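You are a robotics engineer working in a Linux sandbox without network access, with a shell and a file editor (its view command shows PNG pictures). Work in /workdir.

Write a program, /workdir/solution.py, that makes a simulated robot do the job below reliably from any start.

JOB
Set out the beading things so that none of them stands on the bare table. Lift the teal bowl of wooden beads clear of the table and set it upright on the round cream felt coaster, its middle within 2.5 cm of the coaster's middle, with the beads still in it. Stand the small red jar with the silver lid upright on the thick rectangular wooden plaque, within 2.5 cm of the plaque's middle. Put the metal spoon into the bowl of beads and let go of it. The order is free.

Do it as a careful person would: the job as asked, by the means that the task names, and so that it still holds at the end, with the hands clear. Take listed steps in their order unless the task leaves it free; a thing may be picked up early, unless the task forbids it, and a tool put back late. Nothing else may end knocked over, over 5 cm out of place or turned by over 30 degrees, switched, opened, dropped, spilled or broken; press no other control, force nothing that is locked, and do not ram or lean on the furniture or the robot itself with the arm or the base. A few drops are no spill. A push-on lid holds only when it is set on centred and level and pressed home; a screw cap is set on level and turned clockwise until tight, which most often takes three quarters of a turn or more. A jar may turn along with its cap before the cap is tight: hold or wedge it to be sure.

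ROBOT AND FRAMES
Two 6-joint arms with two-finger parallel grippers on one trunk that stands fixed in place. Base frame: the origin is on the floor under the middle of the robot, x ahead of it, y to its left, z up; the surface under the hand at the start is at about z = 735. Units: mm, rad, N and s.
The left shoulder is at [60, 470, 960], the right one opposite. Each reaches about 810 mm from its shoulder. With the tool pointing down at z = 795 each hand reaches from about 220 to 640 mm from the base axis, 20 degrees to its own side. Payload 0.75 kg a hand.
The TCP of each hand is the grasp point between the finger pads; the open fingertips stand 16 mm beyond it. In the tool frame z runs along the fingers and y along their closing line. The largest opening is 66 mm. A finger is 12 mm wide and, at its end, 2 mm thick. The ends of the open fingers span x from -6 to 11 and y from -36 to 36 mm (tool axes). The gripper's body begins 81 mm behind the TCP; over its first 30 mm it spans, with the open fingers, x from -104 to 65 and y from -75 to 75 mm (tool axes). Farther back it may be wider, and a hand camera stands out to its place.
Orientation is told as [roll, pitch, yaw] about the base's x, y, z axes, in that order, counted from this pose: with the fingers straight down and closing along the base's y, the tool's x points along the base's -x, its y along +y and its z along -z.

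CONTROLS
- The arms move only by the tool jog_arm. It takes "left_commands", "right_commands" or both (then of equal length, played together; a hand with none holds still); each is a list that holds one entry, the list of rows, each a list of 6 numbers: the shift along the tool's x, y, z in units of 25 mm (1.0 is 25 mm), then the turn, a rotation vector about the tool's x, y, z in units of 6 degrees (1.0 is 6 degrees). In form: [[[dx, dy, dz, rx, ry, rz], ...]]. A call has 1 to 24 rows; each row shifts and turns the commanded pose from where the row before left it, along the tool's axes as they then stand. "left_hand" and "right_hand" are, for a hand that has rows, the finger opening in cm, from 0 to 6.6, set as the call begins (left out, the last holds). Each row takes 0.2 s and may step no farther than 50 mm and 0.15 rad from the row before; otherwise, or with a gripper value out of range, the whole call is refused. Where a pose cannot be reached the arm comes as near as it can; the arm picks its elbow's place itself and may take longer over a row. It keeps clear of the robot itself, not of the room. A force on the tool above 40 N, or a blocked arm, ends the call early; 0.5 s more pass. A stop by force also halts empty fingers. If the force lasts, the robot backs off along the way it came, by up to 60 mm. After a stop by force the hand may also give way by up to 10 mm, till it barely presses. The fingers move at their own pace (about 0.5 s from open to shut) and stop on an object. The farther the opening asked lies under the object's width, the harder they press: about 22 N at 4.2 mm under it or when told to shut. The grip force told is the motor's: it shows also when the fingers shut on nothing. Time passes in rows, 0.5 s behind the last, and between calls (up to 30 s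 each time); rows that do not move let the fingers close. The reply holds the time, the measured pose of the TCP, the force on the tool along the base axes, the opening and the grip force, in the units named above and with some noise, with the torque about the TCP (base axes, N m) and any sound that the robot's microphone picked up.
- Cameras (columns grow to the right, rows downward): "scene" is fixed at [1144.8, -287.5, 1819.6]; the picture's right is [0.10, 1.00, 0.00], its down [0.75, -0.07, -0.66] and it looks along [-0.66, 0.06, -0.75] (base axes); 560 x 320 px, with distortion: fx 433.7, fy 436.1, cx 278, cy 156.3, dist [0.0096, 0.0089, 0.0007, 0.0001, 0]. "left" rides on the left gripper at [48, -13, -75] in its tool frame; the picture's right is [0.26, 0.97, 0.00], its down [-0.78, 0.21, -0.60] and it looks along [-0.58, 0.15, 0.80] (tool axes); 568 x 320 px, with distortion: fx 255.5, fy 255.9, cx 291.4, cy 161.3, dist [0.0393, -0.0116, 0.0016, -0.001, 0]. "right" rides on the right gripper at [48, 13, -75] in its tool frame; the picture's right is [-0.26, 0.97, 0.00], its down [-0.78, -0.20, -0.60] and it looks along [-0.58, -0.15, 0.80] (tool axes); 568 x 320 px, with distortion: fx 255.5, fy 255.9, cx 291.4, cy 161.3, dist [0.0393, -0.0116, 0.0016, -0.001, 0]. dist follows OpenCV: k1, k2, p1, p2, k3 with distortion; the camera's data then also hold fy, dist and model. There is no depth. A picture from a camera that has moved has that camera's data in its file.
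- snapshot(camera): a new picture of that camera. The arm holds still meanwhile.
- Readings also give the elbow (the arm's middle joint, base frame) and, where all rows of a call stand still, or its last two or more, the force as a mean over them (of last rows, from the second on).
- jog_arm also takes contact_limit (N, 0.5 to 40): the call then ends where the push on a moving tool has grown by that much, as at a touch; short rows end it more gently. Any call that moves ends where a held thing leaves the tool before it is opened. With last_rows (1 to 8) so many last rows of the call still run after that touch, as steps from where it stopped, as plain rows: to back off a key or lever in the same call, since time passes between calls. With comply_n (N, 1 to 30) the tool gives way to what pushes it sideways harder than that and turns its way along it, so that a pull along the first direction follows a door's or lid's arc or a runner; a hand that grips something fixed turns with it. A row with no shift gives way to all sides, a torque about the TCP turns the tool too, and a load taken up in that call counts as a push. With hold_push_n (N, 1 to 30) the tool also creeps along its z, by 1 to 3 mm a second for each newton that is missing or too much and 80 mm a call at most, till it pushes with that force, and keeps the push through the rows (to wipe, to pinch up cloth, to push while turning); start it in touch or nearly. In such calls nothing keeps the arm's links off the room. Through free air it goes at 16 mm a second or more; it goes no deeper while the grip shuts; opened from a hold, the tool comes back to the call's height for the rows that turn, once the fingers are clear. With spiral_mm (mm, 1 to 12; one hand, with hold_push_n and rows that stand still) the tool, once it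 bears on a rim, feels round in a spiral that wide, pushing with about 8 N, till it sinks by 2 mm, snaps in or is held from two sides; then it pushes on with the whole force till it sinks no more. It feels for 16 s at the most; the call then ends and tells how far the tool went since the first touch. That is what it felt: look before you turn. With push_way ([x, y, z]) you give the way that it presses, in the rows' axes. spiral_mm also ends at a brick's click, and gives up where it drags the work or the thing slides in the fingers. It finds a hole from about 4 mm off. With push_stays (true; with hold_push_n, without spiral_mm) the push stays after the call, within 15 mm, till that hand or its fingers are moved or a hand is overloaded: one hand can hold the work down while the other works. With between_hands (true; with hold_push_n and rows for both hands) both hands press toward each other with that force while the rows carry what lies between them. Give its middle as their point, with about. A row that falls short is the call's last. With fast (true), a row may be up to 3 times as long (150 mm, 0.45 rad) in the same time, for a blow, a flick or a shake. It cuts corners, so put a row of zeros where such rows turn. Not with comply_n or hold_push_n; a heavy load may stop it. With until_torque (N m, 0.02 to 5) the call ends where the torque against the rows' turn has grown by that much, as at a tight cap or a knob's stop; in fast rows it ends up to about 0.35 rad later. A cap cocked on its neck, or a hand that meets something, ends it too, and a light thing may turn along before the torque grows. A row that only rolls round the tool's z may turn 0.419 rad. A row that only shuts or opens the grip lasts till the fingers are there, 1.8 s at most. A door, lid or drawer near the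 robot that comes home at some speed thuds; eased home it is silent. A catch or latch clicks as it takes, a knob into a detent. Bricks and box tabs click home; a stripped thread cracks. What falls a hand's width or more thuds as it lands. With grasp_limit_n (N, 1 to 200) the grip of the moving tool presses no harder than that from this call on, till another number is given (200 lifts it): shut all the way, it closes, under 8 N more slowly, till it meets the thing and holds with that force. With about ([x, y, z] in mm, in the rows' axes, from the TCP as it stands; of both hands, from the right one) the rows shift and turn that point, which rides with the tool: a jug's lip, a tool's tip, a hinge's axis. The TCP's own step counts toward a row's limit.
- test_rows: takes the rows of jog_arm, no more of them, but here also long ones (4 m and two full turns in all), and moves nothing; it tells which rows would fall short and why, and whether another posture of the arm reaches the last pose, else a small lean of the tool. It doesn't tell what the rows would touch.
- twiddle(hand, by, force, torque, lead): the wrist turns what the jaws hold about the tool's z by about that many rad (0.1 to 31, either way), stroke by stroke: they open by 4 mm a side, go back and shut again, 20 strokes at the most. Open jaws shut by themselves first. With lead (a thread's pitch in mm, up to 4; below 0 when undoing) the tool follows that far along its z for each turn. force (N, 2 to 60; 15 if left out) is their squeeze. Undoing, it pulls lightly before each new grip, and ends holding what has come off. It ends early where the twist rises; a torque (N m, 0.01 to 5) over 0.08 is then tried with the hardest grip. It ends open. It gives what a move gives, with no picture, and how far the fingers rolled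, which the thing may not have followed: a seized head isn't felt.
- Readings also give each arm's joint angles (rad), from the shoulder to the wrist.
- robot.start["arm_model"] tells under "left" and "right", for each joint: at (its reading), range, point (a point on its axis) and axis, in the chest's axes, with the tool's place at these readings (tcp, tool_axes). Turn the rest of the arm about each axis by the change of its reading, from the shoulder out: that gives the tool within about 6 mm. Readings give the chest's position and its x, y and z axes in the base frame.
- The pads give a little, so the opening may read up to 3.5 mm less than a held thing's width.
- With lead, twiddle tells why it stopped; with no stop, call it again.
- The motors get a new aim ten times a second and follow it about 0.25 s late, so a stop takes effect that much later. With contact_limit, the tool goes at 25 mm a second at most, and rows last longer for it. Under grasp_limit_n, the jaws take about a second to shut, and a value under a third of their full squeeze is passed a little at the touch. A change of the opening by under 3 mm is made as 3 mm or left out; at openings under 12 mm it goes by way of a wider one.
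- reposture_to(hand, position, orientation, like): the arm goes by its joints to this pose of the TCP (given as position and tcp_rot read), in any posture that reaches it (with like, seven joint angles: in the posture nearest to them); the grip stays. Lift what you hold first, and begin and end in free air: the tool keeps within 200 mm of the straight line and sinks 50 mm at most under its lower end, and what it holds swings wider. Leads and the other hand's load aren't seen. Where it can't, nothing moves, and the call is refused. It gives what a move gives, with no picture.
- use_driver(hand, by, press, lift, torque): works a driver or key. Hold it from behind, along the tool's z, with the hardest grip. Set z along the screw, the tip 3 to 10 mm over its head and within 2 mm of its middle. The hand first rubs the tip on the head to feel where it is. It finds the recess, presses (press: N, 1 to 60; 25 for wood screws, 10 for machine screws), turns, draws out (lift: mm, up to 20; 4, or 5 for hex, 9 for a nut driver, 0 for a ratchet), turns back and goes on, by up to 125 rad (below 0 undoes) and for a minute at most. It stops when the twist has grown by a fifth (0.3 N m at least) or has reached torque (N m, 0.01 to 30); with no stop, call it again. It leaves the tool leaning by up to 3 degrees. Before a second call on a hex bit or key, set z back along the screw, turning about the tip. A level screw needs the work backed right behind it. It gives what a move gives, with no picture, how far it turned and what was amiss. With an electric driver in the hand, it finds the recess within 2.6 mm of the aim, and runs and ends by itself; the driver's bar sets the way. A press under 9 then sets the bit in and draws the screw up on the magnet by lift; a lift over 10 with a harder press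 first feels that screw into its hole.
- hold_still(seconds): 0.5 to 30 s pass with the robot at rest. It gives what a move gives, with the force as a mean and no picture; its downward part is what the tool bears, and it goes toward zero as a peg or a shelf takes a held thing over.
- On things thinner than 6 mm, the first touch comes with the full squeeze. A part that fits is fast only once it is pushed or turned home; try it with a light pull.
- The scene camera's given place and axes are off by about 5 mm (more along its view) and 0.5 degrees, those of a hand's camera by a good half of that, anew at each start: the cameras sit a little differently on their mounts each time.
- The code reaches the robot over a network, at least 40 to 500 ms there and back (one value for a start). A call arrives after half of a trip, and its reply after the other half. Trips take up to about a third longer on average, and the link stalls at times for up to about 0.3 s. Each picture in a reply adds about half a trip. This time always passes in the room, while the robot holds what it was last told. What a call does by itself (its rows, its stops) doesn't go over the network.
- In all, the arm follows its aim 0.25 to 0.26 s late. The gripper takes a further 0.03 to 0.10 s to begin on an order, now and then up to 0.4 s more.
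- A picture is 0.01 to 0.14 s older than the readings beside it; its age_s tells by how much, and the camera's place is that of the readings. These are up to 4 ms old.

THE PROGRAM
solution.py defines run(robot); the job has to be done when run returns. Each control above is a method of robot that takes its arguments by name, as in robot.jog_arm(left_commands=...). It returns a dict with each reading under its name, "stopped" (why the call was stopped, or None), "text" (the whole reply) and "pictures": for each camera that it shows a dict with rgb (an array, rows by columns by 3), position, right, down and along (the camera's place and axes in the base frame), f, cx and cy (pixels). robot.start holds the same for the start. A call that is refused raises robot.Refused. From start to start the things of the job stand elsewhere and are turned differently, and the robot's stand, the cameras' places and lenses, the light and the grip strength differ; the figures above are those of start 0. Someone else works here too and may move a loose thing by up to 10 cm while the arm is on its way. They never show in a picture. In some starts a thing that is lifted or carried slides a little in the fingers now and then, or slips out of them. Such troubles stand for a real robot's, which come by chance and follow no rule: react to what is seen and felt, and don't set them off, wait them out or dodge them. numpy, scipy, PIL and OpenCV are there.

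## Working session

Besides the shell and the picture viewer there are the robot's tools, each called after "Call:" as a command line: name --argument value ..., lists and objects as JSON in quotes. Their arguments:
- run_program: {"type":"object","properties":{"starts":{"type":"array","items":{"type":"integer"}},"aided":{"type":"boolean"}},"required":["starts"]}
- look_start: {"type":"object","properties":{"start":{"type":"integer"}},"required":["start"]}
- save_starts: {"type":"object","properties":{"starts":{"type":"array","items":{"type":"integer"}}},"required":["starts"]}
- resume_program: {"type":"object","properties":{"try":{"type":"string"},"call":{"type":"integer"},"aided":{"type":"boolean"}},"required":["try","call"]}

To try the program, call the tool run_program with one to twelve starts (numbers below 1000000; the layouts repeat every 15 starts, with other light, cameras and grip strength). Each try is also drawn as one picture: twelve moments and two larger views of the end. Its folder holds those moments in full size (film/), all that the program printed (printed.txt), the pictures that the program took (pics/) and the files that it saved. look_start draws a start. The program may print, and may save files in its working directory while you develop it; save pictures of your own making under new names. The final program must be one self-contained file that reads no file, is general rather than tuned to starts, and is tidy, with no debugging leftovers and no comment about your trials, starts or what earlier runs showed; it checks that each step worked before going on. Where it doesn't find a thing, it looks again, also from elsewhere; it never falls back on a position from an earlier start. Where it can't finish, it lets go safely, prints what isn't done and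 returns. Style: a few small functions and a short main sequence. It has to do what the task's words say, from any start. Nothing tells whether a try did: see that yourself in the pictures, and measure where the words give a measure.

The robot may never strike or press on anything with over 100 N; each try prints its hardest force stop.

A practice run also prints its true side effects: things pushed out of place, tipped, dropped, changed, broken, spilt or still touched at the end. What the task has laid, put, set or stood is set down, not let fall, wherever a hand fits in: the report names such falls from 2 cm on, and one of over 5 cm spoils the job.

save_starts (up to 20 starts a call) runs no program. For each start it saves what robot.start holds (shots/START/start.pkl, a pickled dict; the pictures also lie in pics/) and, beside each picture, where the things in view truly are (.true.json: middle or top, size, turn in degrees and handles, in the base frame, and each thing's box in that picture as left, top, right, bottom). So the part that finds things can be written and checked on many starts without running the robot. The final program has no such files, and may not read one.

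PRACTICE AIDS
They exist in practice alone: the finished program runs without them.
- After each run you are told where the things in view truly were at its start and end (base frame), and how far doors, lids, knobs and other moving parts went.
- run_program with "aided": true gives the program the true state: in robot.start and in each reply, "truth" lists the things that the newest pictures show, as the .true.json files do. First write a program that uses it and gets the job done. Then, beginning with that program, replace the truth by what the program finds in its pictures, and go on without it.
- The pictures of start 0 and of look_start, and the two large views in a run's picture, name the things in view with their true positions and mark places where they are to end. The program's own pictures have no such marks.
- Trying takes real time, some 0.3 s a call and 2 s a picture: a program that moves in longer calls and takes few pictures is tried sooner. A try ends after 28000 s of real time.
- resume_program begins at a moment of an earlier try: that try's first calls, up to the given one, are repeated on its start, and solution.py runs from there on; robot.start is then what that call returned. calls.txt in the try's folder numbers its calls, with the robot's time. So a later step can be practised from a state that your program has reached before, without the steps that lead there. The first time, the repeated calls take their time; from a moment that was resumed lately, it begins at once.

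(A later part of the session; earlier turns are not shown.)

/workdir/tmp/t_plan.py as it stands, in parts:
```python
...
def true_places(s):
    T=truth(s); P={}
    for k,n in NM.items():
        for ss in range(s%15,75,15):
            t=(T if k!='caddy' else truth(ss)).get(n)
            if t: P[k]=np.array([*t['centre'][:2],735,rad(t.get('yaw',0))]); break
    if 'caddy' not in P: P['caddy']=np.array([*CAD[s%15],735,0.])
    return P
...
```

View /workdir/tmp/m.png

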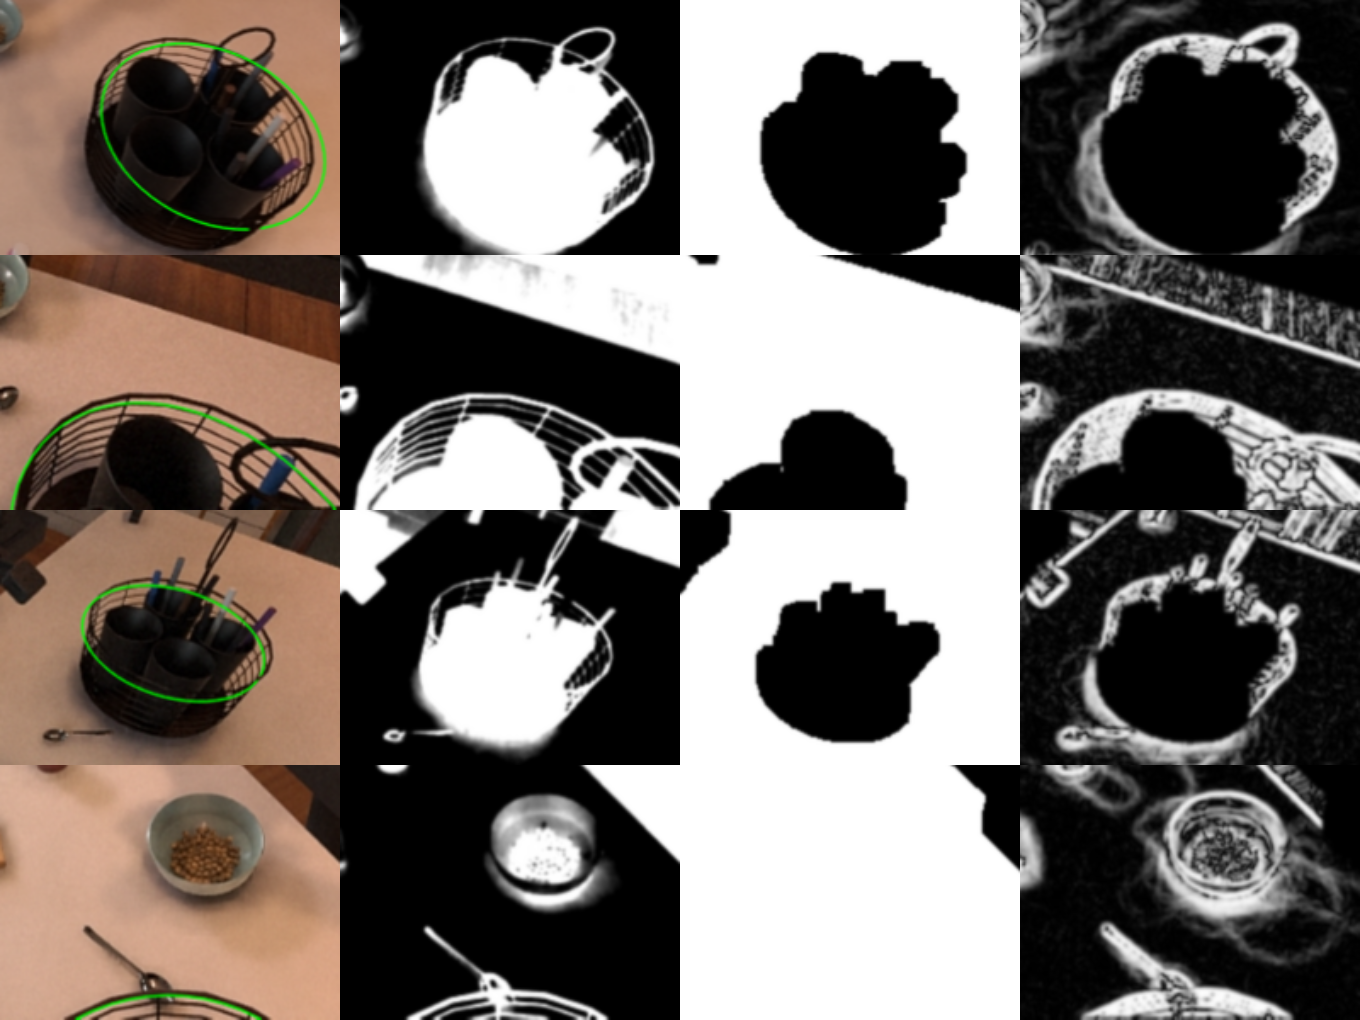

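```bash
cd /workdir; ls; cat dev/p0_head.py; cat dev/p1_vision.py
```

```text
dev
pics
runs
shots
solution.py
start0
tmp
"""Set out the beading things: jar on the plaque, bowl on the coaster, spoon in the bowl.

Units are mm and rad, in the base frame.
A hand pose is (x, y, z, roll, pitch, yaw): straight down, then pitched, rolled and yawed.
A thing's place is (x, y, z, yaw) of the middle of its foot.
"""
from collections import namedtuple

import cv2
import numpy as np
from scipy.spatial.transform import Rotation

TABLE = 735.0
SHOULDER = {"left": np.array([60.0, 470.0, 960.0]), "right": np.array([60.0, -470.0, 960.0])}
rad = np.radians


def wrap(angle):
    return (angle + np.pi) % (2 * np.pi) - np.pi


def apart(a, b):
    """Level distance between two places or poses."""
    return float(np.hypot(a[0] - b[0], a[1] - b[1]))


# ---------------------------------------------------------------- seeing

def ring(radius, z, count=24, start=0.0, end=360.0):
    angles = rad(start + (end - start) * (np.arange(count) + 0.5) / count)
    return np.c_[radius * np.cos(angles), radius * np.sin(angles), np.full(count, z)]


def disc(radius, z):
    return np.vstack([ring(radius, z, 12), ring(0.6 * radius, z, 8), ring(0.2 * radius, z, 3)])


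def line(a, b, count=8):
    return np.linspace(a, b, count)


def frame(x, y, z):
    corners = [(x, y, z), (-x, y, z), (-x, -y, z), (x, -y, z), (x, y, z)]
    return [line(a, b, 10)[1:-1] for a, b in zip(corners, corners[1:])]


def mirrored(points):
    return [points, points * [1, -1, 1]]


# A thing's look in its own axes. period: the turn that brings it back to itself (0: round, x toward the camera);
# mark: a cue that shows near its middle, and the height of that; outlines with their weight;
# patches: (cue, points, weight); least: the score that counts as seen.
Look = namedtuple("Look", "period mark outlines weight patches least")
STEM = line((18, 0, 8), (-66, 0, 6), 16)
ROUND_SPOON = np.vstack([*mirrored(STEM + [0, 13, 0]), ring(1, 1, 10, -130, 130) * [34, 23, 8] + [46, 0, 0],
                         line((-78, 0, 5), (-90, 0, 5), 5)])
LOOKS = {
    "bowl": Look(0, ("wood", 22), [ring(69, 56, 40, 80, 280), ring(67, 56, 24, -80, 80)], 0.8,
                 [("wood", disc(24, 22), 0.3), ("wood", ring(58, 50), -0.3), ("teal", ring(62, 53), 0.3),
                  ("teal", ring(78, 56, 16, 90, 270), -0.2)], 0.6),
    "coaster": Look(0, ("pink", 12), [ring(50, 12, 40)], 0.8,
                    [("pink", disc(22, 12), 0.5), ("pink", ring(44, 12), -0.5), ("thin", ring(42, 12), -0.3),
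                     ("plain", ring(44, 12), 0.1)], 0.5),
    "jar": Look(0, ("red", 45), [ring(26, 66, 32), ring(26, 55, 8, -70, 70), ring(24.5, 0, 8, -70, 70),
                                 *mirrored(line((0, 25, 4), (0, 25, 30), 4))], 0.9,
                [("red", np.vstack([ring(24, z, 7, -65, 65) for z in (8, 25, 42, 49)]), 0.4),
                 ("red", disc(18, 66), -0.15), ("red", ring(38, 0, 9, -70, 70), -0.3),
                 ("plain", ring(38, 0, 9, -70, 70), 0.1)], 0.5),
    "plaque": Look(np.pi, ("tan", 16), frame(59, 41.5, 16), 0.8,
                   [("tan", np.vstack([disc(20, 16), *frame(50, 33, 16)]), 0.4),
                    ("wood", np.vstack(frame(76, 58, 8)), -0.3), ("plain", np.vstack(frame(76, 58, 8)), 0.2)], 0.5),
    "spoon": Look(2 * np.pi, ("thin", 8), [ring(1, 1, 20, -150, 150) * [24, 14, 10] + [46, 0, 0],
                                           *mirrored(line((18, 2.2, 8), (-66, 4.2, 6), 16))], 0.6,
                  [("thin", STEM, 0.4), ("metal", disc(1, 1) * [20, 11, 7] + [46, 0, 0], 0.4),
                   ("thin", ROUND_SPOON, -0.8), ("plain", ROUND_SPOON, 0.3)], 0.5),
    "caddy": Look(0, ("seen", 140), [ring(158, 140, 48, 70, 290)], 0.8,
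                  [("dark", ring(157, 140, 48, 70, 290), 0.4), ("dark", ring(172, 140, 40, 70, 290), -0.4),
                   ("thin", ring(146, 140, 40, 70, 290), 0.2), ("thin", ring(175, 140, 40, 70, 290), -0.2),
                   ("dark", np.vstack([disc(100, 130), disc(110, 30)]), 0.2),
                   ("dark", ring(190, 10, 12, -70, 70), -0.2)], 0.2),
}


def ramp(values, low, high):
    return np.clip((values - low) / (high - low), 0, 1)


def blur(image, sigma):
    return cv2.GaussianBlur(image, (0, 0), sigma)


def square(size):
    return np.ones((int(size) | 1,) * 2, np.uint8)


class View:
    """One picture, turned into maps of colour cues (relative to the table's colour) and of edge directions."""

    def __init__(self, picture, fingertips=None):
        self.camera, self.fingertips = picture, fingertips
        self.pixel = (picture["position"][2] - TABLE) / picture["f"] * 1.25
        logs = np.log(blur(picture["rgb"].astype(np.float32), 0.7) + 8)
        light = logs.mean(2)
        r, g, b = np.moveaxis(logs - np.median(logs[light > np.percentile(light, 75)], 0), 2, 0)
        red, blue, light = r - g, b - g, (r + g + b) / 3
        hidden = self.big_dark_things(light < -1.35)
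        shade = cv2.morphologyEx(light, cv2.MORPH_BLACKHAT, square(36 / self.pixel))
        fine = square(max(5, 14 / self.pixel))
        thin = cv2.morphologyEx(light, cv2.MORPH_CLOSE, fine) - cv2.morphologyEx(light, cv2.MORPH_OPEN, fine)
        cues = {
            "wood": ramp(-blue, 0.1, 0.24) * ramp(red, 0.0, 0.1) * ramp(red, 0.5, 0.38),
            "tan": ramp(red - blue, 0.05, 0.4) * ramp(-blue, 0.02, 0.1) * ramp(light, -1.1, -0.8),
            "teal": ramp(-red, 0.0, 0.12),
            "red": ramp(red, 0.06, 0.3) * ramp(blue, -0.28, -0.16) * ramp(light, -0.1, -0.4),
            "pink": ramp(red, 0.1, 0.22) * ramp(abs(blue), 0.25, 0.15) * ramp(light, -0.9, -0.6),
            "plain": ramp(abs(red), 0.25, 0.15) * ramp(abs(blue), 0.3, 0.2) * ramp(light, -1.1, -0.8),
            "metal": ramp(shade, 0.15, 0.6) * ramp(np.hypot(red, blue), 0.45, 0.3),
            "thin": ramp(thin, 0.06, 0.35),
            "seen": 1,
        }
        self.cues = {name: blur((cue * ~hidden).astype(np.float32), 0.6) for name, cue in cues.items()}
        self.cues["dark"] = blur(ramp(-light, 0.4, 1.0), 0.6)
        dx, dy = (cv2.Sobel(logs, -1, *order, scale=1 / 8) for order in ((1, 0), (0, 1)))
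        xx, yy, xy = ((a * b).mean(2) for a, b in ((dx, dx), (dy, dy), (dx, dy)))
        self.edges = blur(np.dstack([yy - xx, -2 * xy]) * (~hidden / (xx + yy + 0.025 ** 2))[..., None], 1.0)

    @staticmethod
    def big_dark_things(dark):
        """The robot's own parts and the caddy, which hide what lies behind them."""
        solid = cv2.morphologyEx(dark.astype(np.uint8), cv2.MORPH_OPEN, square(5))
        _, labels, stats, _ = cv2.connectedComponentsWithStats(solid)
        big = (stats[:, cv2.CC_STAT_AREA] > 2000)[labels] & (solid > 0)
        return cv2.dilate(big.astype(np.uint8), square(7)) > 0

    def project(self, points):
        camera = self.camera
        x, y, z = np.moveaxis((points - camera["position"]) @ np.array(
            [camera["right"], camera["down"], camera["along"]]).T, -1, 0)
        x, y = (np.clip(v / np.maximum(z, 1), -1.6, 1.6) for v in (x, y))
        k1, k2, p1, p2, k3 = camera.get("dist", (0,) * 5)
        r = x * x + y * y
        gain = 1 + r * (k1 + r * (k2 + r * k3))
        u = camera["cx"] + camera["f"] * (x * gain + 2 * p1 * x * y + p2 * (r + 2 * x * x))
        v = camera["cy"] + camera.get("fy", camera["f"]) * (y * gain + p1 * (r + 2 * y * y) + 2 * p2 * x * y)
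        return np.stack([u, v], -1).astype(np.float32)

    def pixels(self, look, points, fits):
        """Where the points show for each fit (x, y, z, yaw, and the hand's unknown lean about x and y)."""
        toward = self.camera["position"][:2] - fits[:, :2]
        yaw = fits[:, 3:4] if look.period else np.arctan2(toward[:, 1:], toward[:, :1])
        x, y, z = points.T
        world = fits[:, None, :3] + np.stack([x * np.cos(yaw) - y * np.sin(yaw), x * np.sin(yaw) + y * np.cos(yaw),
                                              z + 0 * yaw], -1)
        if self.fingertips is not None:
            world += np.cross((fits[:, [4, 5, 5]] * [1, 1, 0])[:, None], world - self.fingertips)
        return self.project(world)

    def match(self, look, fits):
        """How well the picture shows the look at each fit."""
        def sample(image, pixels):
            return cv2.remap(image, pixels, None, cv2.INTER_LINEAR)

        along = []
        for outline in look.outlines:
            pixels = self.pixels(look, outline, fits)
            du, dv = np.moveaxis(np.gradient(pixels, axis=1), -1, 0)
            way = np.stack([du * du - dv * dv, 2 * du * dv], -1) / (du * du + dv * dv + 1e-6)[..., None]
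            along.append((sample(self.edges, pixels) * way).sum(-1))
        score = look.weight * np.hstack(along).mean(1)
        for cue, points, weight in look.patches:
            score += weight * sample(self.cues[cue], self.pixels(look, points, fits)).mean(1)
        return score

    def find(self, look, spots, z, yaws=None):
        """The best place of the look at or near the spots (x, y), and its score."""
        cue, height = look.mark
        marks = cv2.dilate(self.cues[cue], square(24 / self.pixel))
        marked = [cv2.remap(marks, self.project(np.c_[part, np.full(len(part), z + height)][None]), None,
                            cv2.INTER_LINEAR)[0] > 0.2 for part in np.array_split(spots, len(spots) // 9000 + 1)]
        spots = spots[np.concatenate(marked)]
        fits = np.c_[spots, np.full(len(spots), z), np.zeros((len(spots), 3))]
        if yaws is None:
            yaws = np.arange(0, look.period, rad(9)) if look.period else [0.0]
        fits = np.vstack([fits + [0, 0, 0, yaw, 0, 0] for yaw in yaws])
        if not len(fits):
            return None, 0.0
        scores = np.concatenate([self.match(look, part) for part in np.array_split(fits, len(fits) // 4000 + 1)])
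        found = []
        for _ in range(4):
            best = fits[scores.argmax()]
            found.append(self.refine(look, best))
            scores[(np.hypot(*(fits - best)[:, :2].T) < 12) & (abs(wrap(fits[:, 3] - best[3])) < 1)] = -9
        return max(found, key=lambda result: result[1])

    def refine(self, look, fit):
        """Shrinking random search round a fit. A hand camera's height and lean are only roughly known."""
        doubt = np.array([4.0, 0.05, 0.05]) * (self.fingertips is not None)
        spread = np.array([4, 4, doubt[0], 0.07, *doubt[1:] * 0.6])
        random, prior = np.random.default_rng(0), fit[[2, 4, 5]]
        for _ in range(14):
            fits = fit + spread * random.normal(size=(200, 6))
            scores = self.match(look, fits) - 0.012 * (((fits[:, [2, 4, 5]] - prior) / (doubt + 1e-9)) ** 2).sum(1)
            elite = fits[np.argsort(-scores)[:12]]
            fit, spread = elite.mean(0), 0.5 * spread + 0.6 * elite.std(0)
        return fit[:4], float(scores.max())


def grid(centre, half_x, half_y, step):
    x, y = np.meshgrid(np.arange(-half_x, half_x + 1, step), np.arange(-half_y, half_y + 1, step))
    return np.c_[x.ravel(), y.ravel()] + centre[:2]


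WORKTOP = grid(np.array([480.0, 0.0]), 260, 560, 4)
```

```bash
cd /workdir; cat dev/p2_plan.py; cat tmp/t_plan.py; cat tmp/exp_lib.py
```

```text
# ---------------------------------------------------------------- planning

# Upright cylinders (radius, height) that enclose each thing.
BULK = {
    "jar": [(27, 66)], "bowl": [(70, 56)], "coaster": [(50, 12)], "plaque": [(72, 16)], "spoon": [(70, 14)],
    "caddy": [(163, 145), (145, 225), (50, 385)],
}
# Balls (x, y, z, radius) that enclose the hand, in tool axes.
FINGERS = [(0, s * y, z, r) for s in (-1, 1) for y, z, r in ((30, -5, 10), (40, -35, 17), (50, -65, 22))]
BODY = ([(x, y, -101, 22) for x in (-15, 15) for y in (-55, 0, 55)]
        + [(48, 0, -90, 27), (-50, 0, -105, 32), (-80, 0, -110, 32), (0, 0, -150, 42), (0, 0, -200, 48)])

# How each thing is handled. grips: hand poses in the thing's own axes, each with a handicap;
# rest: its (x, y, z, tip) on its base; balls: its bulk in its own axes; opening and held: finger widths.
Handling = namedtuple("Handling", "base grips rest balls opening held")
HANDLING = {
    "jar": Handling(
        "plaque",
        [((-15 * np.sin(p), 0, 55 - 15 * np.cos(p), 0, p, 0), (p + 0.2) ** 2 * 8)
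         for p in rad([0, -10, -17, -24, -31])],
        (0, 0, 16, 0), [(0, 0, 22, 30), (0, 0, 45, 30)], 66, (42, 56)),
    "bowl": Handling(
        "coaster",
        [((0, -s * 64, 43, s * rad(16), p, 0), p ** 2 * 12) for s in (-1, 1) for p in rad([-24, -12, 0, 12, 24])],
        (0, 0, 12, 0),
        [(42 * np.cos(a), 42 * np.sin(a), 32, 32) for a in rad(np.arange(0, 360, 45))], 50, (1.5, 9)),
    "spoon": Handling(
        "bowl",
        [((x, 0, 16, r, p, y), r ** 2 * 30 + p ** 2 * 5 + abs(x + 18) / 25 + y / 6)
         for x in (-30, -18, -6) for r in rad([-16, -8, 0, 8, 16])
         for p in rad(np.arange(-36, 37, 9)) for y in (0, np.pi)],
        (-25, 0, 38, rad(22)), [(x, 0, 10, 14) for x in (-58, -20, 20, 56)], 40, (2.5, 12)),
}
YAWS = rad(np.arange(0, 360, 15))
INFEASIBLE = 1000.0


def tool_axes(poses):
    angles = np.asarray(poses, float)[..., [5, 3, 4]]
    turn = Rotation.from_euler("ZXY", angles.reshape(-1, 3)).as_matrix()
    return turn.reshape(angles.shape[:-1] + (3, 3)) * [-1, 1, -1]


def shifted(poses, shift):
    return poses + np.concatenate([shift, np.zeros_like(shift)], -1)


def raised(poses, height):
    return shifted(poses, np.array([0.0, 0.0, height]))


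def backed(poses, distance, aside=0.0):
    """The poses drawn back along the fingers, and aside toward the hand camera."""
    return shifted(poses, tool_axes(poses) @ [aside, 0.0, -distance])


def holding(place, yaws, grips, rest=(0, 0, 0, 0)):
    """Hand poses [yaw, grip] that hold a thing at a place, or at its rest on a base at that place."""
    grips = np.array(grips, float).reshape(-1, 6)
    turn = Rotation.from_euler("z", np.reshape(yaws, (-1, 1))).as_matrix()
    tip = Rotation.from_euler("y", rest[3]).as_matrix()
    points = place[:3] + np.einsum("nij,gj->ngi", turn, grips[:, :3] @ tip.T + rest[:3])
    axes = (turn @ tip)[:, None] @ tool_axes(grips) * [-1, 1, -1]
    angles = Rotation.from_matrix(axes.reshape(-1, 3, 3)).as_euler("ZXY")[:, [1, 2, 0]]
    return np.concatenate([points, angles.reshape(points.shape)], -1)


def posture(side, poses, axes):
    """Elbow, wrist and the slack to each of the arm's limits (below zero: beyond it)."""
    fingers = axes[..., 2]
    wrist = poses[..., :3] - 200 * fingers
    arm = wrist - SHOULDER[side]
    out, rise = np.hypot(arm[..., 0], arm[..., 1]), arm[..., 2]
    span = np.hypot(out, rise)
    slope = np.arctan2(rise, out) + np.arccos(np.clip((306 ** 2 + span ** 2 - 300 ** 2) / (612 * span), -1, 1))
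    elbow = SHOULDER[side] + 306 * np.dstack([np.cos(slope) * arm[..., 0] / out, np.cos(slope) * arm[..., 1] / out,
                                              np.sin(slope)]).reshape(wrist.shape)
    forearm = (wrist - elbow) / np.linalg.norm(wrist - elbow, axis=-1, keepdims=True)
    hinge = np.cross(forearm, fingers)
    level = (hinge[..., 1] * arm[..., 0] - hinge[..., 0] * arm[..., 1]) / out
    bend = np.arctan2(level, (forearm * fingers).sum(-1))
    spin = np.arctan2((hinge * axes[..., 0]).sum(-1), (hinge * axes[..., 1]).sum(-1))
    reach = np.where(rise < 46, 302 + np.sqrt(np.maximum(300 ** 2 - (rise - 46) ** 2, 0)),
                     np.sqrt(np.maximum(604 ** 2 - rise ** 2, 0)))
    slack = [(reach - out - 8) / 16, (out - 150) / 25, (bend - 0.25) / 0.12, (2.1 - bend) / 0.1,
             (2.9 - abs(spin)) / 0.12]
    return elbow, wrist, slack


def clearance(centres, radii, places, floor=False):
    """Least gap between balls [..., ball] and the things, the robot's platform and maybe the table."""
    x, y, z = np.moveaxis(centres, -1, 0)
    gaps = [np.hypot(np.maximum(x - 160, 0), np.maximum(z - 833, 0))]
    if floor:
        gaps.append(z - TABLE)
    for name, place in places.items():
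        off = np.hypot(x - place[0], y - place[1])
        gaps += [np.hypot(np.maximum(off - r, 0), np.maximum(z - place[2] - h, 0)) for r, h in BULK[name]]
    return (np.min(gaps, axis=0) - radii).min(-1)


def strain(side, poses, places, touched=(), load=()):
    """Cost of each pose: it grows near the arm's limits and near things that are not to be touched."""
    axes = tool_axes(poses)
    elbow, wrist, slack = posture(side, poses, axes)
    others = {name: place for name, place in places.items() if name not in touched}
    for balls, things, floor in ((FINGERS + list(load), others, False), (BODY, places, True)):
        balls = np.array(balls, float)
        centres = poses[..., None, :3] + np.einsum("...ij,bj->...bi", axes, balls[:, :3])
        slack.append((clearance(centres, balls[:, 3], things, floor) - 4) / 14)
    slack.append((clearance(np.linspace(elbow, wrist, 5, axis=-2), 45, places) - 4) / 20)
    slack = np.array(slack)
    return (5 * np.exp(-np.maximum(slack, 0)) + (slack < 0) * INFEASIBLE * (1 - slack)).sum(0)


def load_balls(name, grip):
    """The held thing's bulk in tool axes."""
    grip = np.array(grip, float)
    return [(*(tool_axes(grip).T @ (ball[:3] - grip[:3])), ball[3]) for ball in HANDLING[name].balls]


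def pick_costs(side, name, grips, places):
    """Hand poses [yaw, grip] that take the thing where it is, and their costs."""
    yaws = [places[name][3]] if name == "spoon" else YAWS
    poses = holding(places[name], yaws, grips)
    stages = np.array([poses, backed(poses, 50), backed(poses, 120, 25), raised(poses, 60)])
    others = {other: place for other, place in places.items() if other != "spoon"}
    return poses, strain(side, stages, others, touched=(name, HANDLING[name].base, "coaster", "plaque")).max(0)


def put_costs(side, name, grips, places):
    """Hand poses [yaw, grip] that set the thing on its base, and their costs."""
    handling = HANDLING[name]
    poses = holding(places[handling.base], YAWS, grips, handling.rest)
    stages = np.array([poses, raised(poses, 50), backed(poses, 100)])
    others = {other: place for other, place in places.items() if other != name}
    return poses, strain(side, stages, others, touched=(handling.base,)).max(0)


from dev import *
exec(open('/workdir/dev/p0_head.py').read()+open('/workdir/dev/p2_plan.py').read())
import time
NM={'bowl':'wood bead bowl','jar':'bead jar','coaster':'wool coaster','plaque':'wooden plaque','spoon':'bead spoon','caddy':'turning tool caddy basket'}
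CAD={6:(654,385),7:(704,285),9:(654,385)}
def true_places(s):
    T=truth(s); P={}
    for k,n in NM.items():
        for ss in range(s%15,75,15):
            t=(T if k!='caddy' else truth(ss)).get(n)
            if t: P[k]=np.array([*t['centre'][:2],735,rad(t.get('yaw',0))]); break
    if 'caddy' not in P: P['caddy']=np.array([*CAD[s%15],735,0.])
    return P
def best(name,P):
    out=[]
    for side in SHOULDER:
        G=[g for g,_ in HANDLING[name].grips]; H=np.array([h for _,h in HANDLING[name].grips])
        p,c=pick_costs(side,name,G,P); q,d=put_costs(side,name,G,P)
        tot=c.min(0)+d.min(0)+H; i=tot.argmin()
        out.append(f"{side[0]} {tot[i]:7.1f} ({min(c.min(0)[i],99):4.1f},{min(d.min(0)[i],99):4.1f}) x{G[i][0]:4.0f} {np.degrees(G[i][3:]).round().astype(int)}" if tot[i]<1000 else '-')
    return '  |  '.join(out)
if __name__=='__main__':
  q=np.array([368,-390.8,815.3,0,rad(-33),rad(14)]); print('stall',posture('right',q,tool_axes(q))[2])
  for s in range(15):
    P=true_places(s); t=time.time()
    print(s,'jar   ',best('jar',P)); P['jar']=P['plaque']+[0,0,16,0]
    print('   bowl  ',best('bowl',P)); print('   spoon1',best('spoon',P)); P['bowl']=P['coaster']+[0,0,12,0]
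    print('   spoon2',best('spoon',P), round(time.time()-t,1))
import numpy as np, pickle
from scipy.spatial.transform import Rotation as Rot
R0=np.diag([-1.,1,-1]); D=np.radians
SH={'left':np.array([60,470,960.]),'right':np.array([60,-470,960.])}
def axes(q): return Rot.from_euler('ZXY',[q[5],q[3],q[4]]).as_matrix()@R0
class Arm:
    def __init__(s,robot,side):
        s.robot=robot; s.side=side; s.r=robot.start; s.n=0
    @property
    def pose(s):
        p=np.array(s.r[s.side+'_position']); yaw,roll,pitch=Rot.from_euler('xyz',s.r[s.side+'_tcp_rot']).as_euler('ZXY')
        az=np.arctan2(*(p-SH[s.side])[1::-1]); yaw=az+(yaw-az+np.pi)%(2*np.pi)-np.pi
        return np.r_[p,roll,pitch,yaw]
    def jog(s,t,step=25,grip=None,still=0,tag='',**kw):
        a=s.pose; t=np.array(t,float)
        n=int(max(1,np.ceil(np.linalg.norm((t-a)[:3])/step),np.ceil(np.linalg.norm((t-a)[3:])/0.12)))
        P=np.linspace(a,t,n+1); rows=[]
        for u,v in zip(P,P[1:]):
            A=axes(u); rows.append([float(x) for x in np.r_[A.T@(v-u)[:3]/25,Rot.from_matrix(A.T@axes(v)).as_rotvec()/D(6)]])
        rows+=[[0]*6]*still
        if grip is not None: kw[s.side+'_hand']=grip/10
        for i in range(0,len(rows),24):
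            s.r=r=s.robot.jog_arm(**{s.side+'_commands':[rows[i:i+24]]},**kw)
            if r['stopped']: break
        m=s.pose
        print(tag,'t',r['clock'],m[:3].round(1),np.degrees(m[3:]).round(),'err',(m-t)[:3].round(1),'F',r[s.side+'_wrist_force'],'w',r[s.side+'_grip_width'],r[s.side+'_grip_force'],(r['stopped'] or '')[:70],[ (k,v) for k,v in r.items() if 'sound' in k or 'heard' in k])
        return r
    def move(s,t,**kw):
        s.jog(t,**kw)
        if np.linalg.norm((s.pose-t)[:3])>4: s.jog(t,**kw)
    def by(s,d,**kw): return s.jog(s.pose+np.r_[d,0,0,0],**kw)
    def snap(s,cam=None):
        r=s.robot.snapshot(camera=cam or s.side); s.truth=r.get('truth'); return r
    def th(s,name):
        r=s.snap('scene')
        t=[t for t in r['truth'] if name in t['name']]
        print('   TRUTH',[(x['centre'],x.get('yaw'),x.get('tilt'),x.get('foot_top_z')) for x in t])
        return t[0] if t else None
def back(q,d): return q-np.r_[axes(q)[:,2]*d,0,0,0]
def up(q,d): return q+np.r_[0,0,d,0,0,0]
```

```bash
cd /workdir; cat tmp/dev.py; cat tmp/t_vis.py; cat tmp/crop.py; cat tmp/v.py; cat solution.py; ls runs tmp
```

```text
import pickle, numpy as np, cv2, json, sys
from scipy.spatial.transform import Rotation as Rot
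def load(s): return pickle.load(open(f'/workdir/shots/{s}/start.pkl','rb'))
def truth(s):
    T={}
    for c in ('scene','left','right'):
        for t in json.load(open(f'/workdir/shots/{s}/pics/000_{c}.true.json'))['things']: T.setdefault(t['name'],t)
    return T
def proj(c,P):
    P=np.asarray(P,float); d=P-c['position']
    z=d@c['along']; x=d@c['right']/z; y=d@c['down']/z
    k1,k2,p1,p2,k3=c['dist']; r=x*x+y*y; g=1+r*(k1+r*(k2+r*k3))
    return np.stack([c['cx']+c['f']*(x*g+2*p1*x*y+p2*(r+2*x*x)),c['cy']+c['fy']*(y*g+p1*(r+2*y*y)+2*p2*x*y)],-1)
def outlines(T):
    a=np.linspace(0,2*np.pi,60); out=[]
    def circ(c,r,z): return np.c_[c[0]+r*np.cos(a),c[1]+r*np.sin(a),z+0*a]
    def rect(t,z):
        y=np.radians(t['yaw']); u=np.array([np.cos(y),np.sin(y)])*t['size'][0]/2; v=np.array([-np.sin(y),np.cos(y)])*t['size'][1]/2
        c=np.array(t['centre'][:2]); return np.array([list(c+i*u+j*v)+[z] for i,j in ((1,1),(1,-1),(-1,-1),(-1,1),(1,1))])
    for n,t in T.items():
        if n=='wood bead bowl': out.append(circ(t['centre'],69,t['foot_top_z'][1]))
        if n=='wool coaster': out.append(circ(t['centre'],50,t['foot_top_z'][1]))
        if n=='bead jar': out+= [circ(t['centre'],26,z) for z in t['foot_top_z']]
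        if n=='wooden plaque': out.append(rect(t,751))
        if n=='bead spoon': out.append(rect(t,t['centre'][2]))
        if 'basket' in n: out+= [circ(t['centre'],170,873)]
    return out
def draw(c,curves,k=1,col=(0,255,0)):
    im=cv2.resize(c['rgb'],None,fx=k,fy=k,interpolation=cv2.INTER_CUBIC)
    for P in curves:
        if ((P-c['position'])@c['along']).min()<20: continue
        uv=(proj(c,P)+.5)*k-.5
        if np.abs(uv).max()<3000: cv2.polylines(im,[(uv*16).round().astype(np.int32)],False,col,1,cv2.LINE_AA,4)
    return im
def grid(ims,n,path='/workdir/tmp/m.png'):
    h=max(i.shape[0] for i in ims); w=max(i.shape[1] for i in ims)
    ims=[np.pad(i,((0,h-i.shape[0]),(0,w-i.shape[1]),(0,0))) for i in ims]
    while len(ims)%n: ims.append(ims[0]*0)
    cv2.imwrite(path,np.vstack([np.hstack(ims[i:i+n]) for i in range(0,len(ims),n)])[:,:,::-1])
from t_plan import *
exec(open('/workdir/dev/p1_vision.py').read())
import dev
from multiprocessing import Pool
def one(s):
    v=View(load(s)['pictures']['scene']); P=true_places(s); out={}
    for n in NAMES:
        t=time.time()
        spots=WORKTOP if n!='caddy' else grid(np.array([600.,200]),200,500,5)
        f,sc=v.find(LOOKS[n],spots,TABLE)
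        if f is None: f=np.zeros(4)
        far=spots[np.hypot(*(spots-P[n][:2]).T)>(60 if n!='spoon' else 100)]
        f2,s2=v.find(LOOKS[n],far,TABLE)
        per=LOOKS[n].period
        dy=np.degrees((f[3]-P[n][3]+per/2)%per-per/2) if per else 0
        out[n]=(*(f-P[n])[:2],dy,sc,s2,time.time()-t,*(f2[:2] if f2 is not None else (0,0)))
    return out
if __name__=='__main__':
    NAMES=sys.argv[1].split(',') if len(sys.argv)>1 else list(LOOKS)
    S=sorted(int(x) for x in __import__('os').listdir('/workdir/shots'))
    cv2.setNumThreads(1)
    R=Pool(2).map(one,S)
    np.set_printoptions(precision=2,suppress=True,linewidth=200)
    for n in NAMES:
        A=np.array([r[n] for r in R]); e=np.hypot(A[:,0],A[:,1])
        ref=np.array([np.median([r[m][:2] for m in NAMES if m!='caddy'] or [(0,0)],0) for r in R]); e2=np.hypot(*(A[:,:2]-ref).T)
        print(n,'err med/max',np.median(e).round(1),e.max().round(1),'rel',np.median(e2).round(1),np.sort(e2)[-3:],'yaw',np.sort(abs(A[:,2]))[-3:],'t',A[:,5].mean().round(1))
        print('   low',[(S[i],round(float(A[i,3]),2)) for i in np.argsort(A[:,3])[:5]],'med',np.median(A[:,3]).round(2))
        print('   false',[(S[i],round(float(A[i,4]),2),A[i,6:].round().astype(int).tolist()) for i in np.argsort(-A[:,4])[:4]])
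        print('   bad',[(S[i],A[i,:4].round(2).tolist()) for i in range(len(S)) if e2[i]>(12 if n!='caddy' else 25) or abs(A[i,2])>12])
from t_vis import *
def crop(pic,p,cue=None,half=70,view=None,size=200):
    v=view or View(pic); u=v.project(np.array([p[0],p[1],765.]))
    h=max(12,int(half/np.linalg.norm(pic['position']-[p[0],p[1],750])*pic['f']))
    f=lambda im:cv2.resize(cv2.getRectSubPix(im,(2*h,2*h),(float(u[0]),float(u[1]))),(size,size),interpolation=cv2.INTER_CUBIC)
    out=[f(np.ascontiguousarray(pic['rgb']))]
    if cue: out.append(f(np.dstack([(v.cues[cue]*255).astype(np.uint8)]*3)))
    return np.hstack(out)
if __name__=='__main__':
    ims=[]
    for a in sys.argv[1:]:
        s,n,*r=a.split(':'); s=int(s)
        p=true_places(s)[n] if not r else np.array(eval(r[0]))
        im=crop(load(s)['pictures']['scene'],p,LOOKS[n].mark[0],90 if n!='caddy' else 300,size=170); cv2.putText(im,a,(3,14),0,.5,(255,255,0),1); ims.append(im)
    grid_=dev.grid; grid_(ims,4)
import sys,glob,os
from dev import *
d=sys.argv[1]; cam=sys.argv[2]; sel=eval('slice('+sys.argv[3]+')') if len(sys.argv)>3 else slice(None); k=float(sys.argv[4]) if len(sys.argv)>4 else .6
fs=sorted(sum([glob.glob(f'/workdir/runs/{d}/pics/*_{c}.png') for c in cam.split(',')],[]))[sel]
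ims=[]
for f in fs:
    im=cv2.resize(cv2.imread(f)[:,:,::-1],None,fx=k,fy=k,interpolation=cv2.INTER_AREA)
    cv2.putText(im,os.path.basename(f)[:-4],(3,14),0,.5,(255,255,0),1); ims.append(im)
grid(ims,int(1420//ims[0].shape[1]))
import numpy as np, pickle
from scipy.spatial.transform import Rotation as Rot
R0=np.diag([-1.,1,-1]); D=np.radians
SH={'left':np.array([60,470,960.]),'right':np.array([60,-470,960.])}
def axes(q): return Rot.from_euler('ZXY',[q[5],q[3],q[4]]).as_matrix()@R0
class Arm:
    def __init__(s,robot,side):
        s.robot=robot; s.side=side; s.r=robot.start; s.n=0
    @property
    def pose(s):
        p=np.array(s.r[s.side+'_position']); yaw,roll,pitch=Rot.from_euler('xyz',s.r[s.side+'_tcp_rot']).as_euler('ZXY')
        az=np.arctan2(*(p-SH[s.side])[1::-1]); yaw=az+(yaw-az+np.pi)%(2*np.pi)-np.pi
        return np.r_[p,roll,pitch,yaw]
    def jog(s,t,step=25,grip=None,still=0,tag='',**kw):
        a=s.pose; t=np.array(t,float)
        n=int(max(1,np.ceil(np.linalg.norm((t-a)[:3])/step),np.ceil(np.linalg.norm((t-a)[3:])/0.12)))
        P=np.linspace(a,t,n+1); rows=[]
        for u,v in zip(P,P[1:]):
            A=axes(u); rows.append([float(x) for x in np.r_[A.T@(v-u)[:3]/25,Rot.from_matrix(A.T@axes(v)).as_rotvec()/D(6)]])
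        rows+=[[0]*6]*still
        if grip is not None: kw[s.side+'_hand']=grip/10
        for i in range(0,len(rows),24):
            s.r=r=s.robot.jog_arm(**{s.side+'_commands':[rows[i:i+24]]},**kw)
            if r['stopped']: break
        m=s.pose
        print(tag,'t',r['clock'],m[:3].round(1),np.degrees(m[3:]).round(),'err',(m-t)[:3].round(1),'F',r[s.side+'_wrist_force'],'w',r[s.side+'_grip_width'],r[s.side+'_grip_force'],(r['stopped'] or '')[:70],[ (k,v) for k,v in r.items() if 'sound' in k or 'heard' in k])
        return r
    def move(s,t,**kw):
        s.jog(t,**kw)
        if np.linalg.norm((s.pose-t)[:3])>4: s.jog(t,**kw)
    def by(s,d,**kw): return s.jog(s.pose+np.r_[d,0,0,0],**kw)
    def snap(s,cam=None):
        r=s.robot.snapshot(camera=cam or s.side); s.truth=r.get('truth'); return r
    def th(s,name):
        r=s.snap('scene')
        t=[t for t in r['truth'] if name in t['name']]
        print('   TRUTH',[(x['centre'],x.get('yaw'),x.get('tilt'),x.get('foot_top_z')) for x in t])
        return t[0] if t else None
def back(q,d): return q-np.r_[axes(q)[:,2]*d,0,0,0]
def up(q,d): return q+np.r_[0,0,d,0,0,0]
def run(robot):
    a=Arm(robot,'right')
    import io,contextlib
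    def rel(tag):
        t=[t for t in a.r['truth'] if t['name']=='bead jar']
        if t: out.append(f"{tag} d={(np.array(t[0]['centre'])-a.pose[:3]).round()} tilt {t[0]['tilt']} w={a.r['right_grip_width']} f={a.r['right_grip_force']}")
    out=[]
    with contextlib.redirect_stdout(io.StringIO()):
      for z,pitch in ((780,-15),(792,-15),(770,-15),(780,0)):
        a.snap('scene')
        j=np.array([t for t in a.truth if t['name']=='bead jar'][0]['centre'])
        az=np.arctan2(*(j-SH['right'])[1::-1]); g=np.r_[j[:2],z,0,D(pitch if np.hypot(*(j-SH['right'])[:2])>370 else 0),az]
        a.move(back(g,110),grip=66); a.move(back(g,55))
        a.jog(g,step=8)
        a.by([0,0,0],grip=0,still=4); rel(f'closed {z} {pitch}')
        a.by([0,0,25],step=8); rel('  up')
        a.by([0,0,25],step=8); rel('  up')
        a.by([0,0,0],still=10); rel('  wait')
        a.by([0,0,-14],step=4)
        for i in range(24):
            z=a.pose[2]; a.by([0,0,-3])
            if z-a.pose[2]<1 and i>1: break
        rel('  down')
        a.by([0,0,0],grip=66,still=4); a.move(back(a.pose,110))
    print('\n'.join(out)); print('\n'*1500)
runs:
002_start0
006_start0
007_start0
008_start0
008_start1
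008_start6

tmp:
a.py
crop.py
dev.py
exp_lib.py
m.png
m0.png
m1.png
m2.png
mont.py
mont2.py
t_plan.py
t_vis.py
v.py
```

```bash
cd /workdir/tmp; export OMP_NUM_THREADS=1; time python t_vis.py plaque,spoon,bowl
```

```text
plaque err med/max 8.0 22.6 rel 1.9 [5.66 5.9  6.31] yaw [1.34 1.46 1.47] t 2.7
   low [(26, 0.9), (4, 1.12), (69, 1.13), (60, 1.14), (44, 1.14)] med 1.2
   false [(50, 0.94, [509, -290]), (2, 0.81, [558, -297]), (68, 0.79, [507, -120]), (33, 0.78, [640, -531])]
   bad []
spoon err med/max 8.8 384.8 rel 1.1 [  7.05 357.96 392.26] yaw [  3.33 136.42 154.28] t 5.3
   low [(44, 0.95), (26, 0.95), (23, 1.02), (53, 1.02), (73, 1.02)] med 1.25
   false [(36, 1.15, [482, 508]), (27, 1.15, [275, 560]), (35, 1.12, [414, 587]), (42, 1.11, [286, 482])]
   bad [(11, [-82.33, 375.84, -154.28, 1.07]), (36, [-101.05, 347.61, -136.42, 1.15])]
bowl err med/max 9.8 30.8 rel 2.3 [ 9.61  9.87 11.76] yaw [0. 0. 0.] t 0.3
   low [(58, 0.74), (29, 0.8), (64, 0.82), (22, 0.85), (73, 0.87)] med 1.05
   false [(37, 1.07, [402, 82]), (72, 0.55, [614, -237]), (0, 0.55, [573, -167]), (65, 0.55, [556, -293])]
   bad []
real	5m32.072s
user	10m0.065s
sys	0m1.673s
```

View /workdir/start0/pics/000_scene.png

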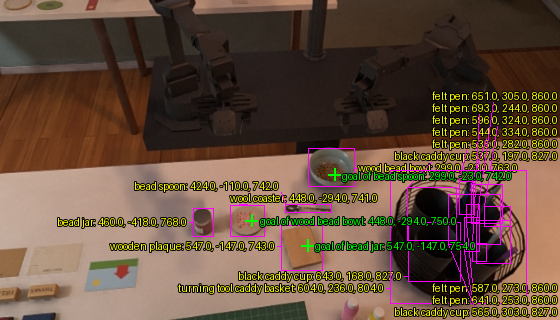

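```bash
cd /workdir/tmp; export OMP_NUM_THREADS=1; python - <<'E'
from t_plan import *
for s in range(15):
    P=true_places(s); print(s,{k:(v[:2].round().astype(int).tolist()) for k,v in P.items()}, round(np.degrees(P['spoon'][3])))
E
python crop.py 36:spoon:482,508 27:spoon:275,560 35:spoon:414,587 42:spoon:286,482 11:spoon 36:spoon 50:plaque:509,-290 2:plaque:558,-297 68:plaque:507,-120 33:plaque:640,-531 37:bowl:402,82 58:jar 26:plaque 44:spoon 26:spoon 58:bowl
```

```text
0 {'bowl': [299, -23], 'jar': [460, -418], 'coaster': [448, -294], 'plaque': [547, -147], 'spoon': [424, -110], 'caddy': [604, 236]} -96
1 {'bowl': [326, 11], 'jar': [328, -291], 'coaster': [325, -173], 'plaque': [523, -280], 'spoon': [568, -46], 'caddy': [604, 236]} 5
2 {'bowl': [348, 48], 'jar': [400, -335], 'coaster': [321, -213], 'plaque': [555, -266], 'spoon': [521, -1], 'caddy': [604, 286]} 106
3 {'bowl': [340, 50], 'jar': [419, -302], 'coaster': [312, -185], 'plaque': [583, -27], 'spoon': [530, 110], 'caddy': [654, 335]} 148
4 {'bowl': [298, -53], 'jar': [387, -343], 'coaster': [305, -221], 'plaque': [587, -216], 'spoon': [560, 134], 'caddy': [604, 335]} -131
5 {'bowl': [285, -38], 'jar': [278, -415], 'coaster': [395, -351], 'plaque': [537, -281], 'spoon': [527, 30], 'caddy': [604, 235]} -85
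6 {'bowl': [425, 157], 'jar': [525, -238], 'coaster': [334, -93], 'plaque': [573, -57], 'spoon': [583, 160], 'caddy': [654, 385]} 66
7 {'bowl': [389, 100], 'jar': [384, -213], 'coaster': [371, -93], 'plaque': [604, -260], 'spoon': [639, -87], 'caddy': [704, 285]} -151
8 {'bowl': [360, 30], 'jar': [396, -288], 'coaster': [312, -117], 'plaque': [538, -143], 'spoon': [523, 67], 'caddy': [654, 285]} 156
9 {'bowl': [311, 171], 'jar': [483, -305], 'coaster': [373, -140], 'plaque': [607, -204], 'spoon': [566, 113], 'caddy': [654, 385]} -138
10 {'bowl': [345, 28], 'jar': [421, -234], 'coaster': [267, -241], 'plaque': [600, -158], 'spoon': [497, 92], 'caddy': [604, 335]} 103
11 {'bowl': [387, 144], 'jar': [423, -335], 'coaster': [315, -127], 'plaque': [572, -224], 'spoon': [584, 91], 'caddy': [654, 335]} 77
12 {'bowl': [349, 54], 'jar': [307, -438], 'coaster': [390, -291], 'plaque': [597, -267], 'spoon': [526, -5], 'caddy': [604, 236]} 83
13 {'bowl': [270, 333], 'jar': [446, -135], 'coaster': [294, -43], 'plaque': [505, 13], 'spoon': [522, 288], 'caddy': [604, 535]} -99
14 {'bowl': [264, 133], 'jar': [377, -299], 'coaster': [342, -192], 'plaque': [585, -165], 'spoon': [593, -9], 'caddy': [604, 336]} 139
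```

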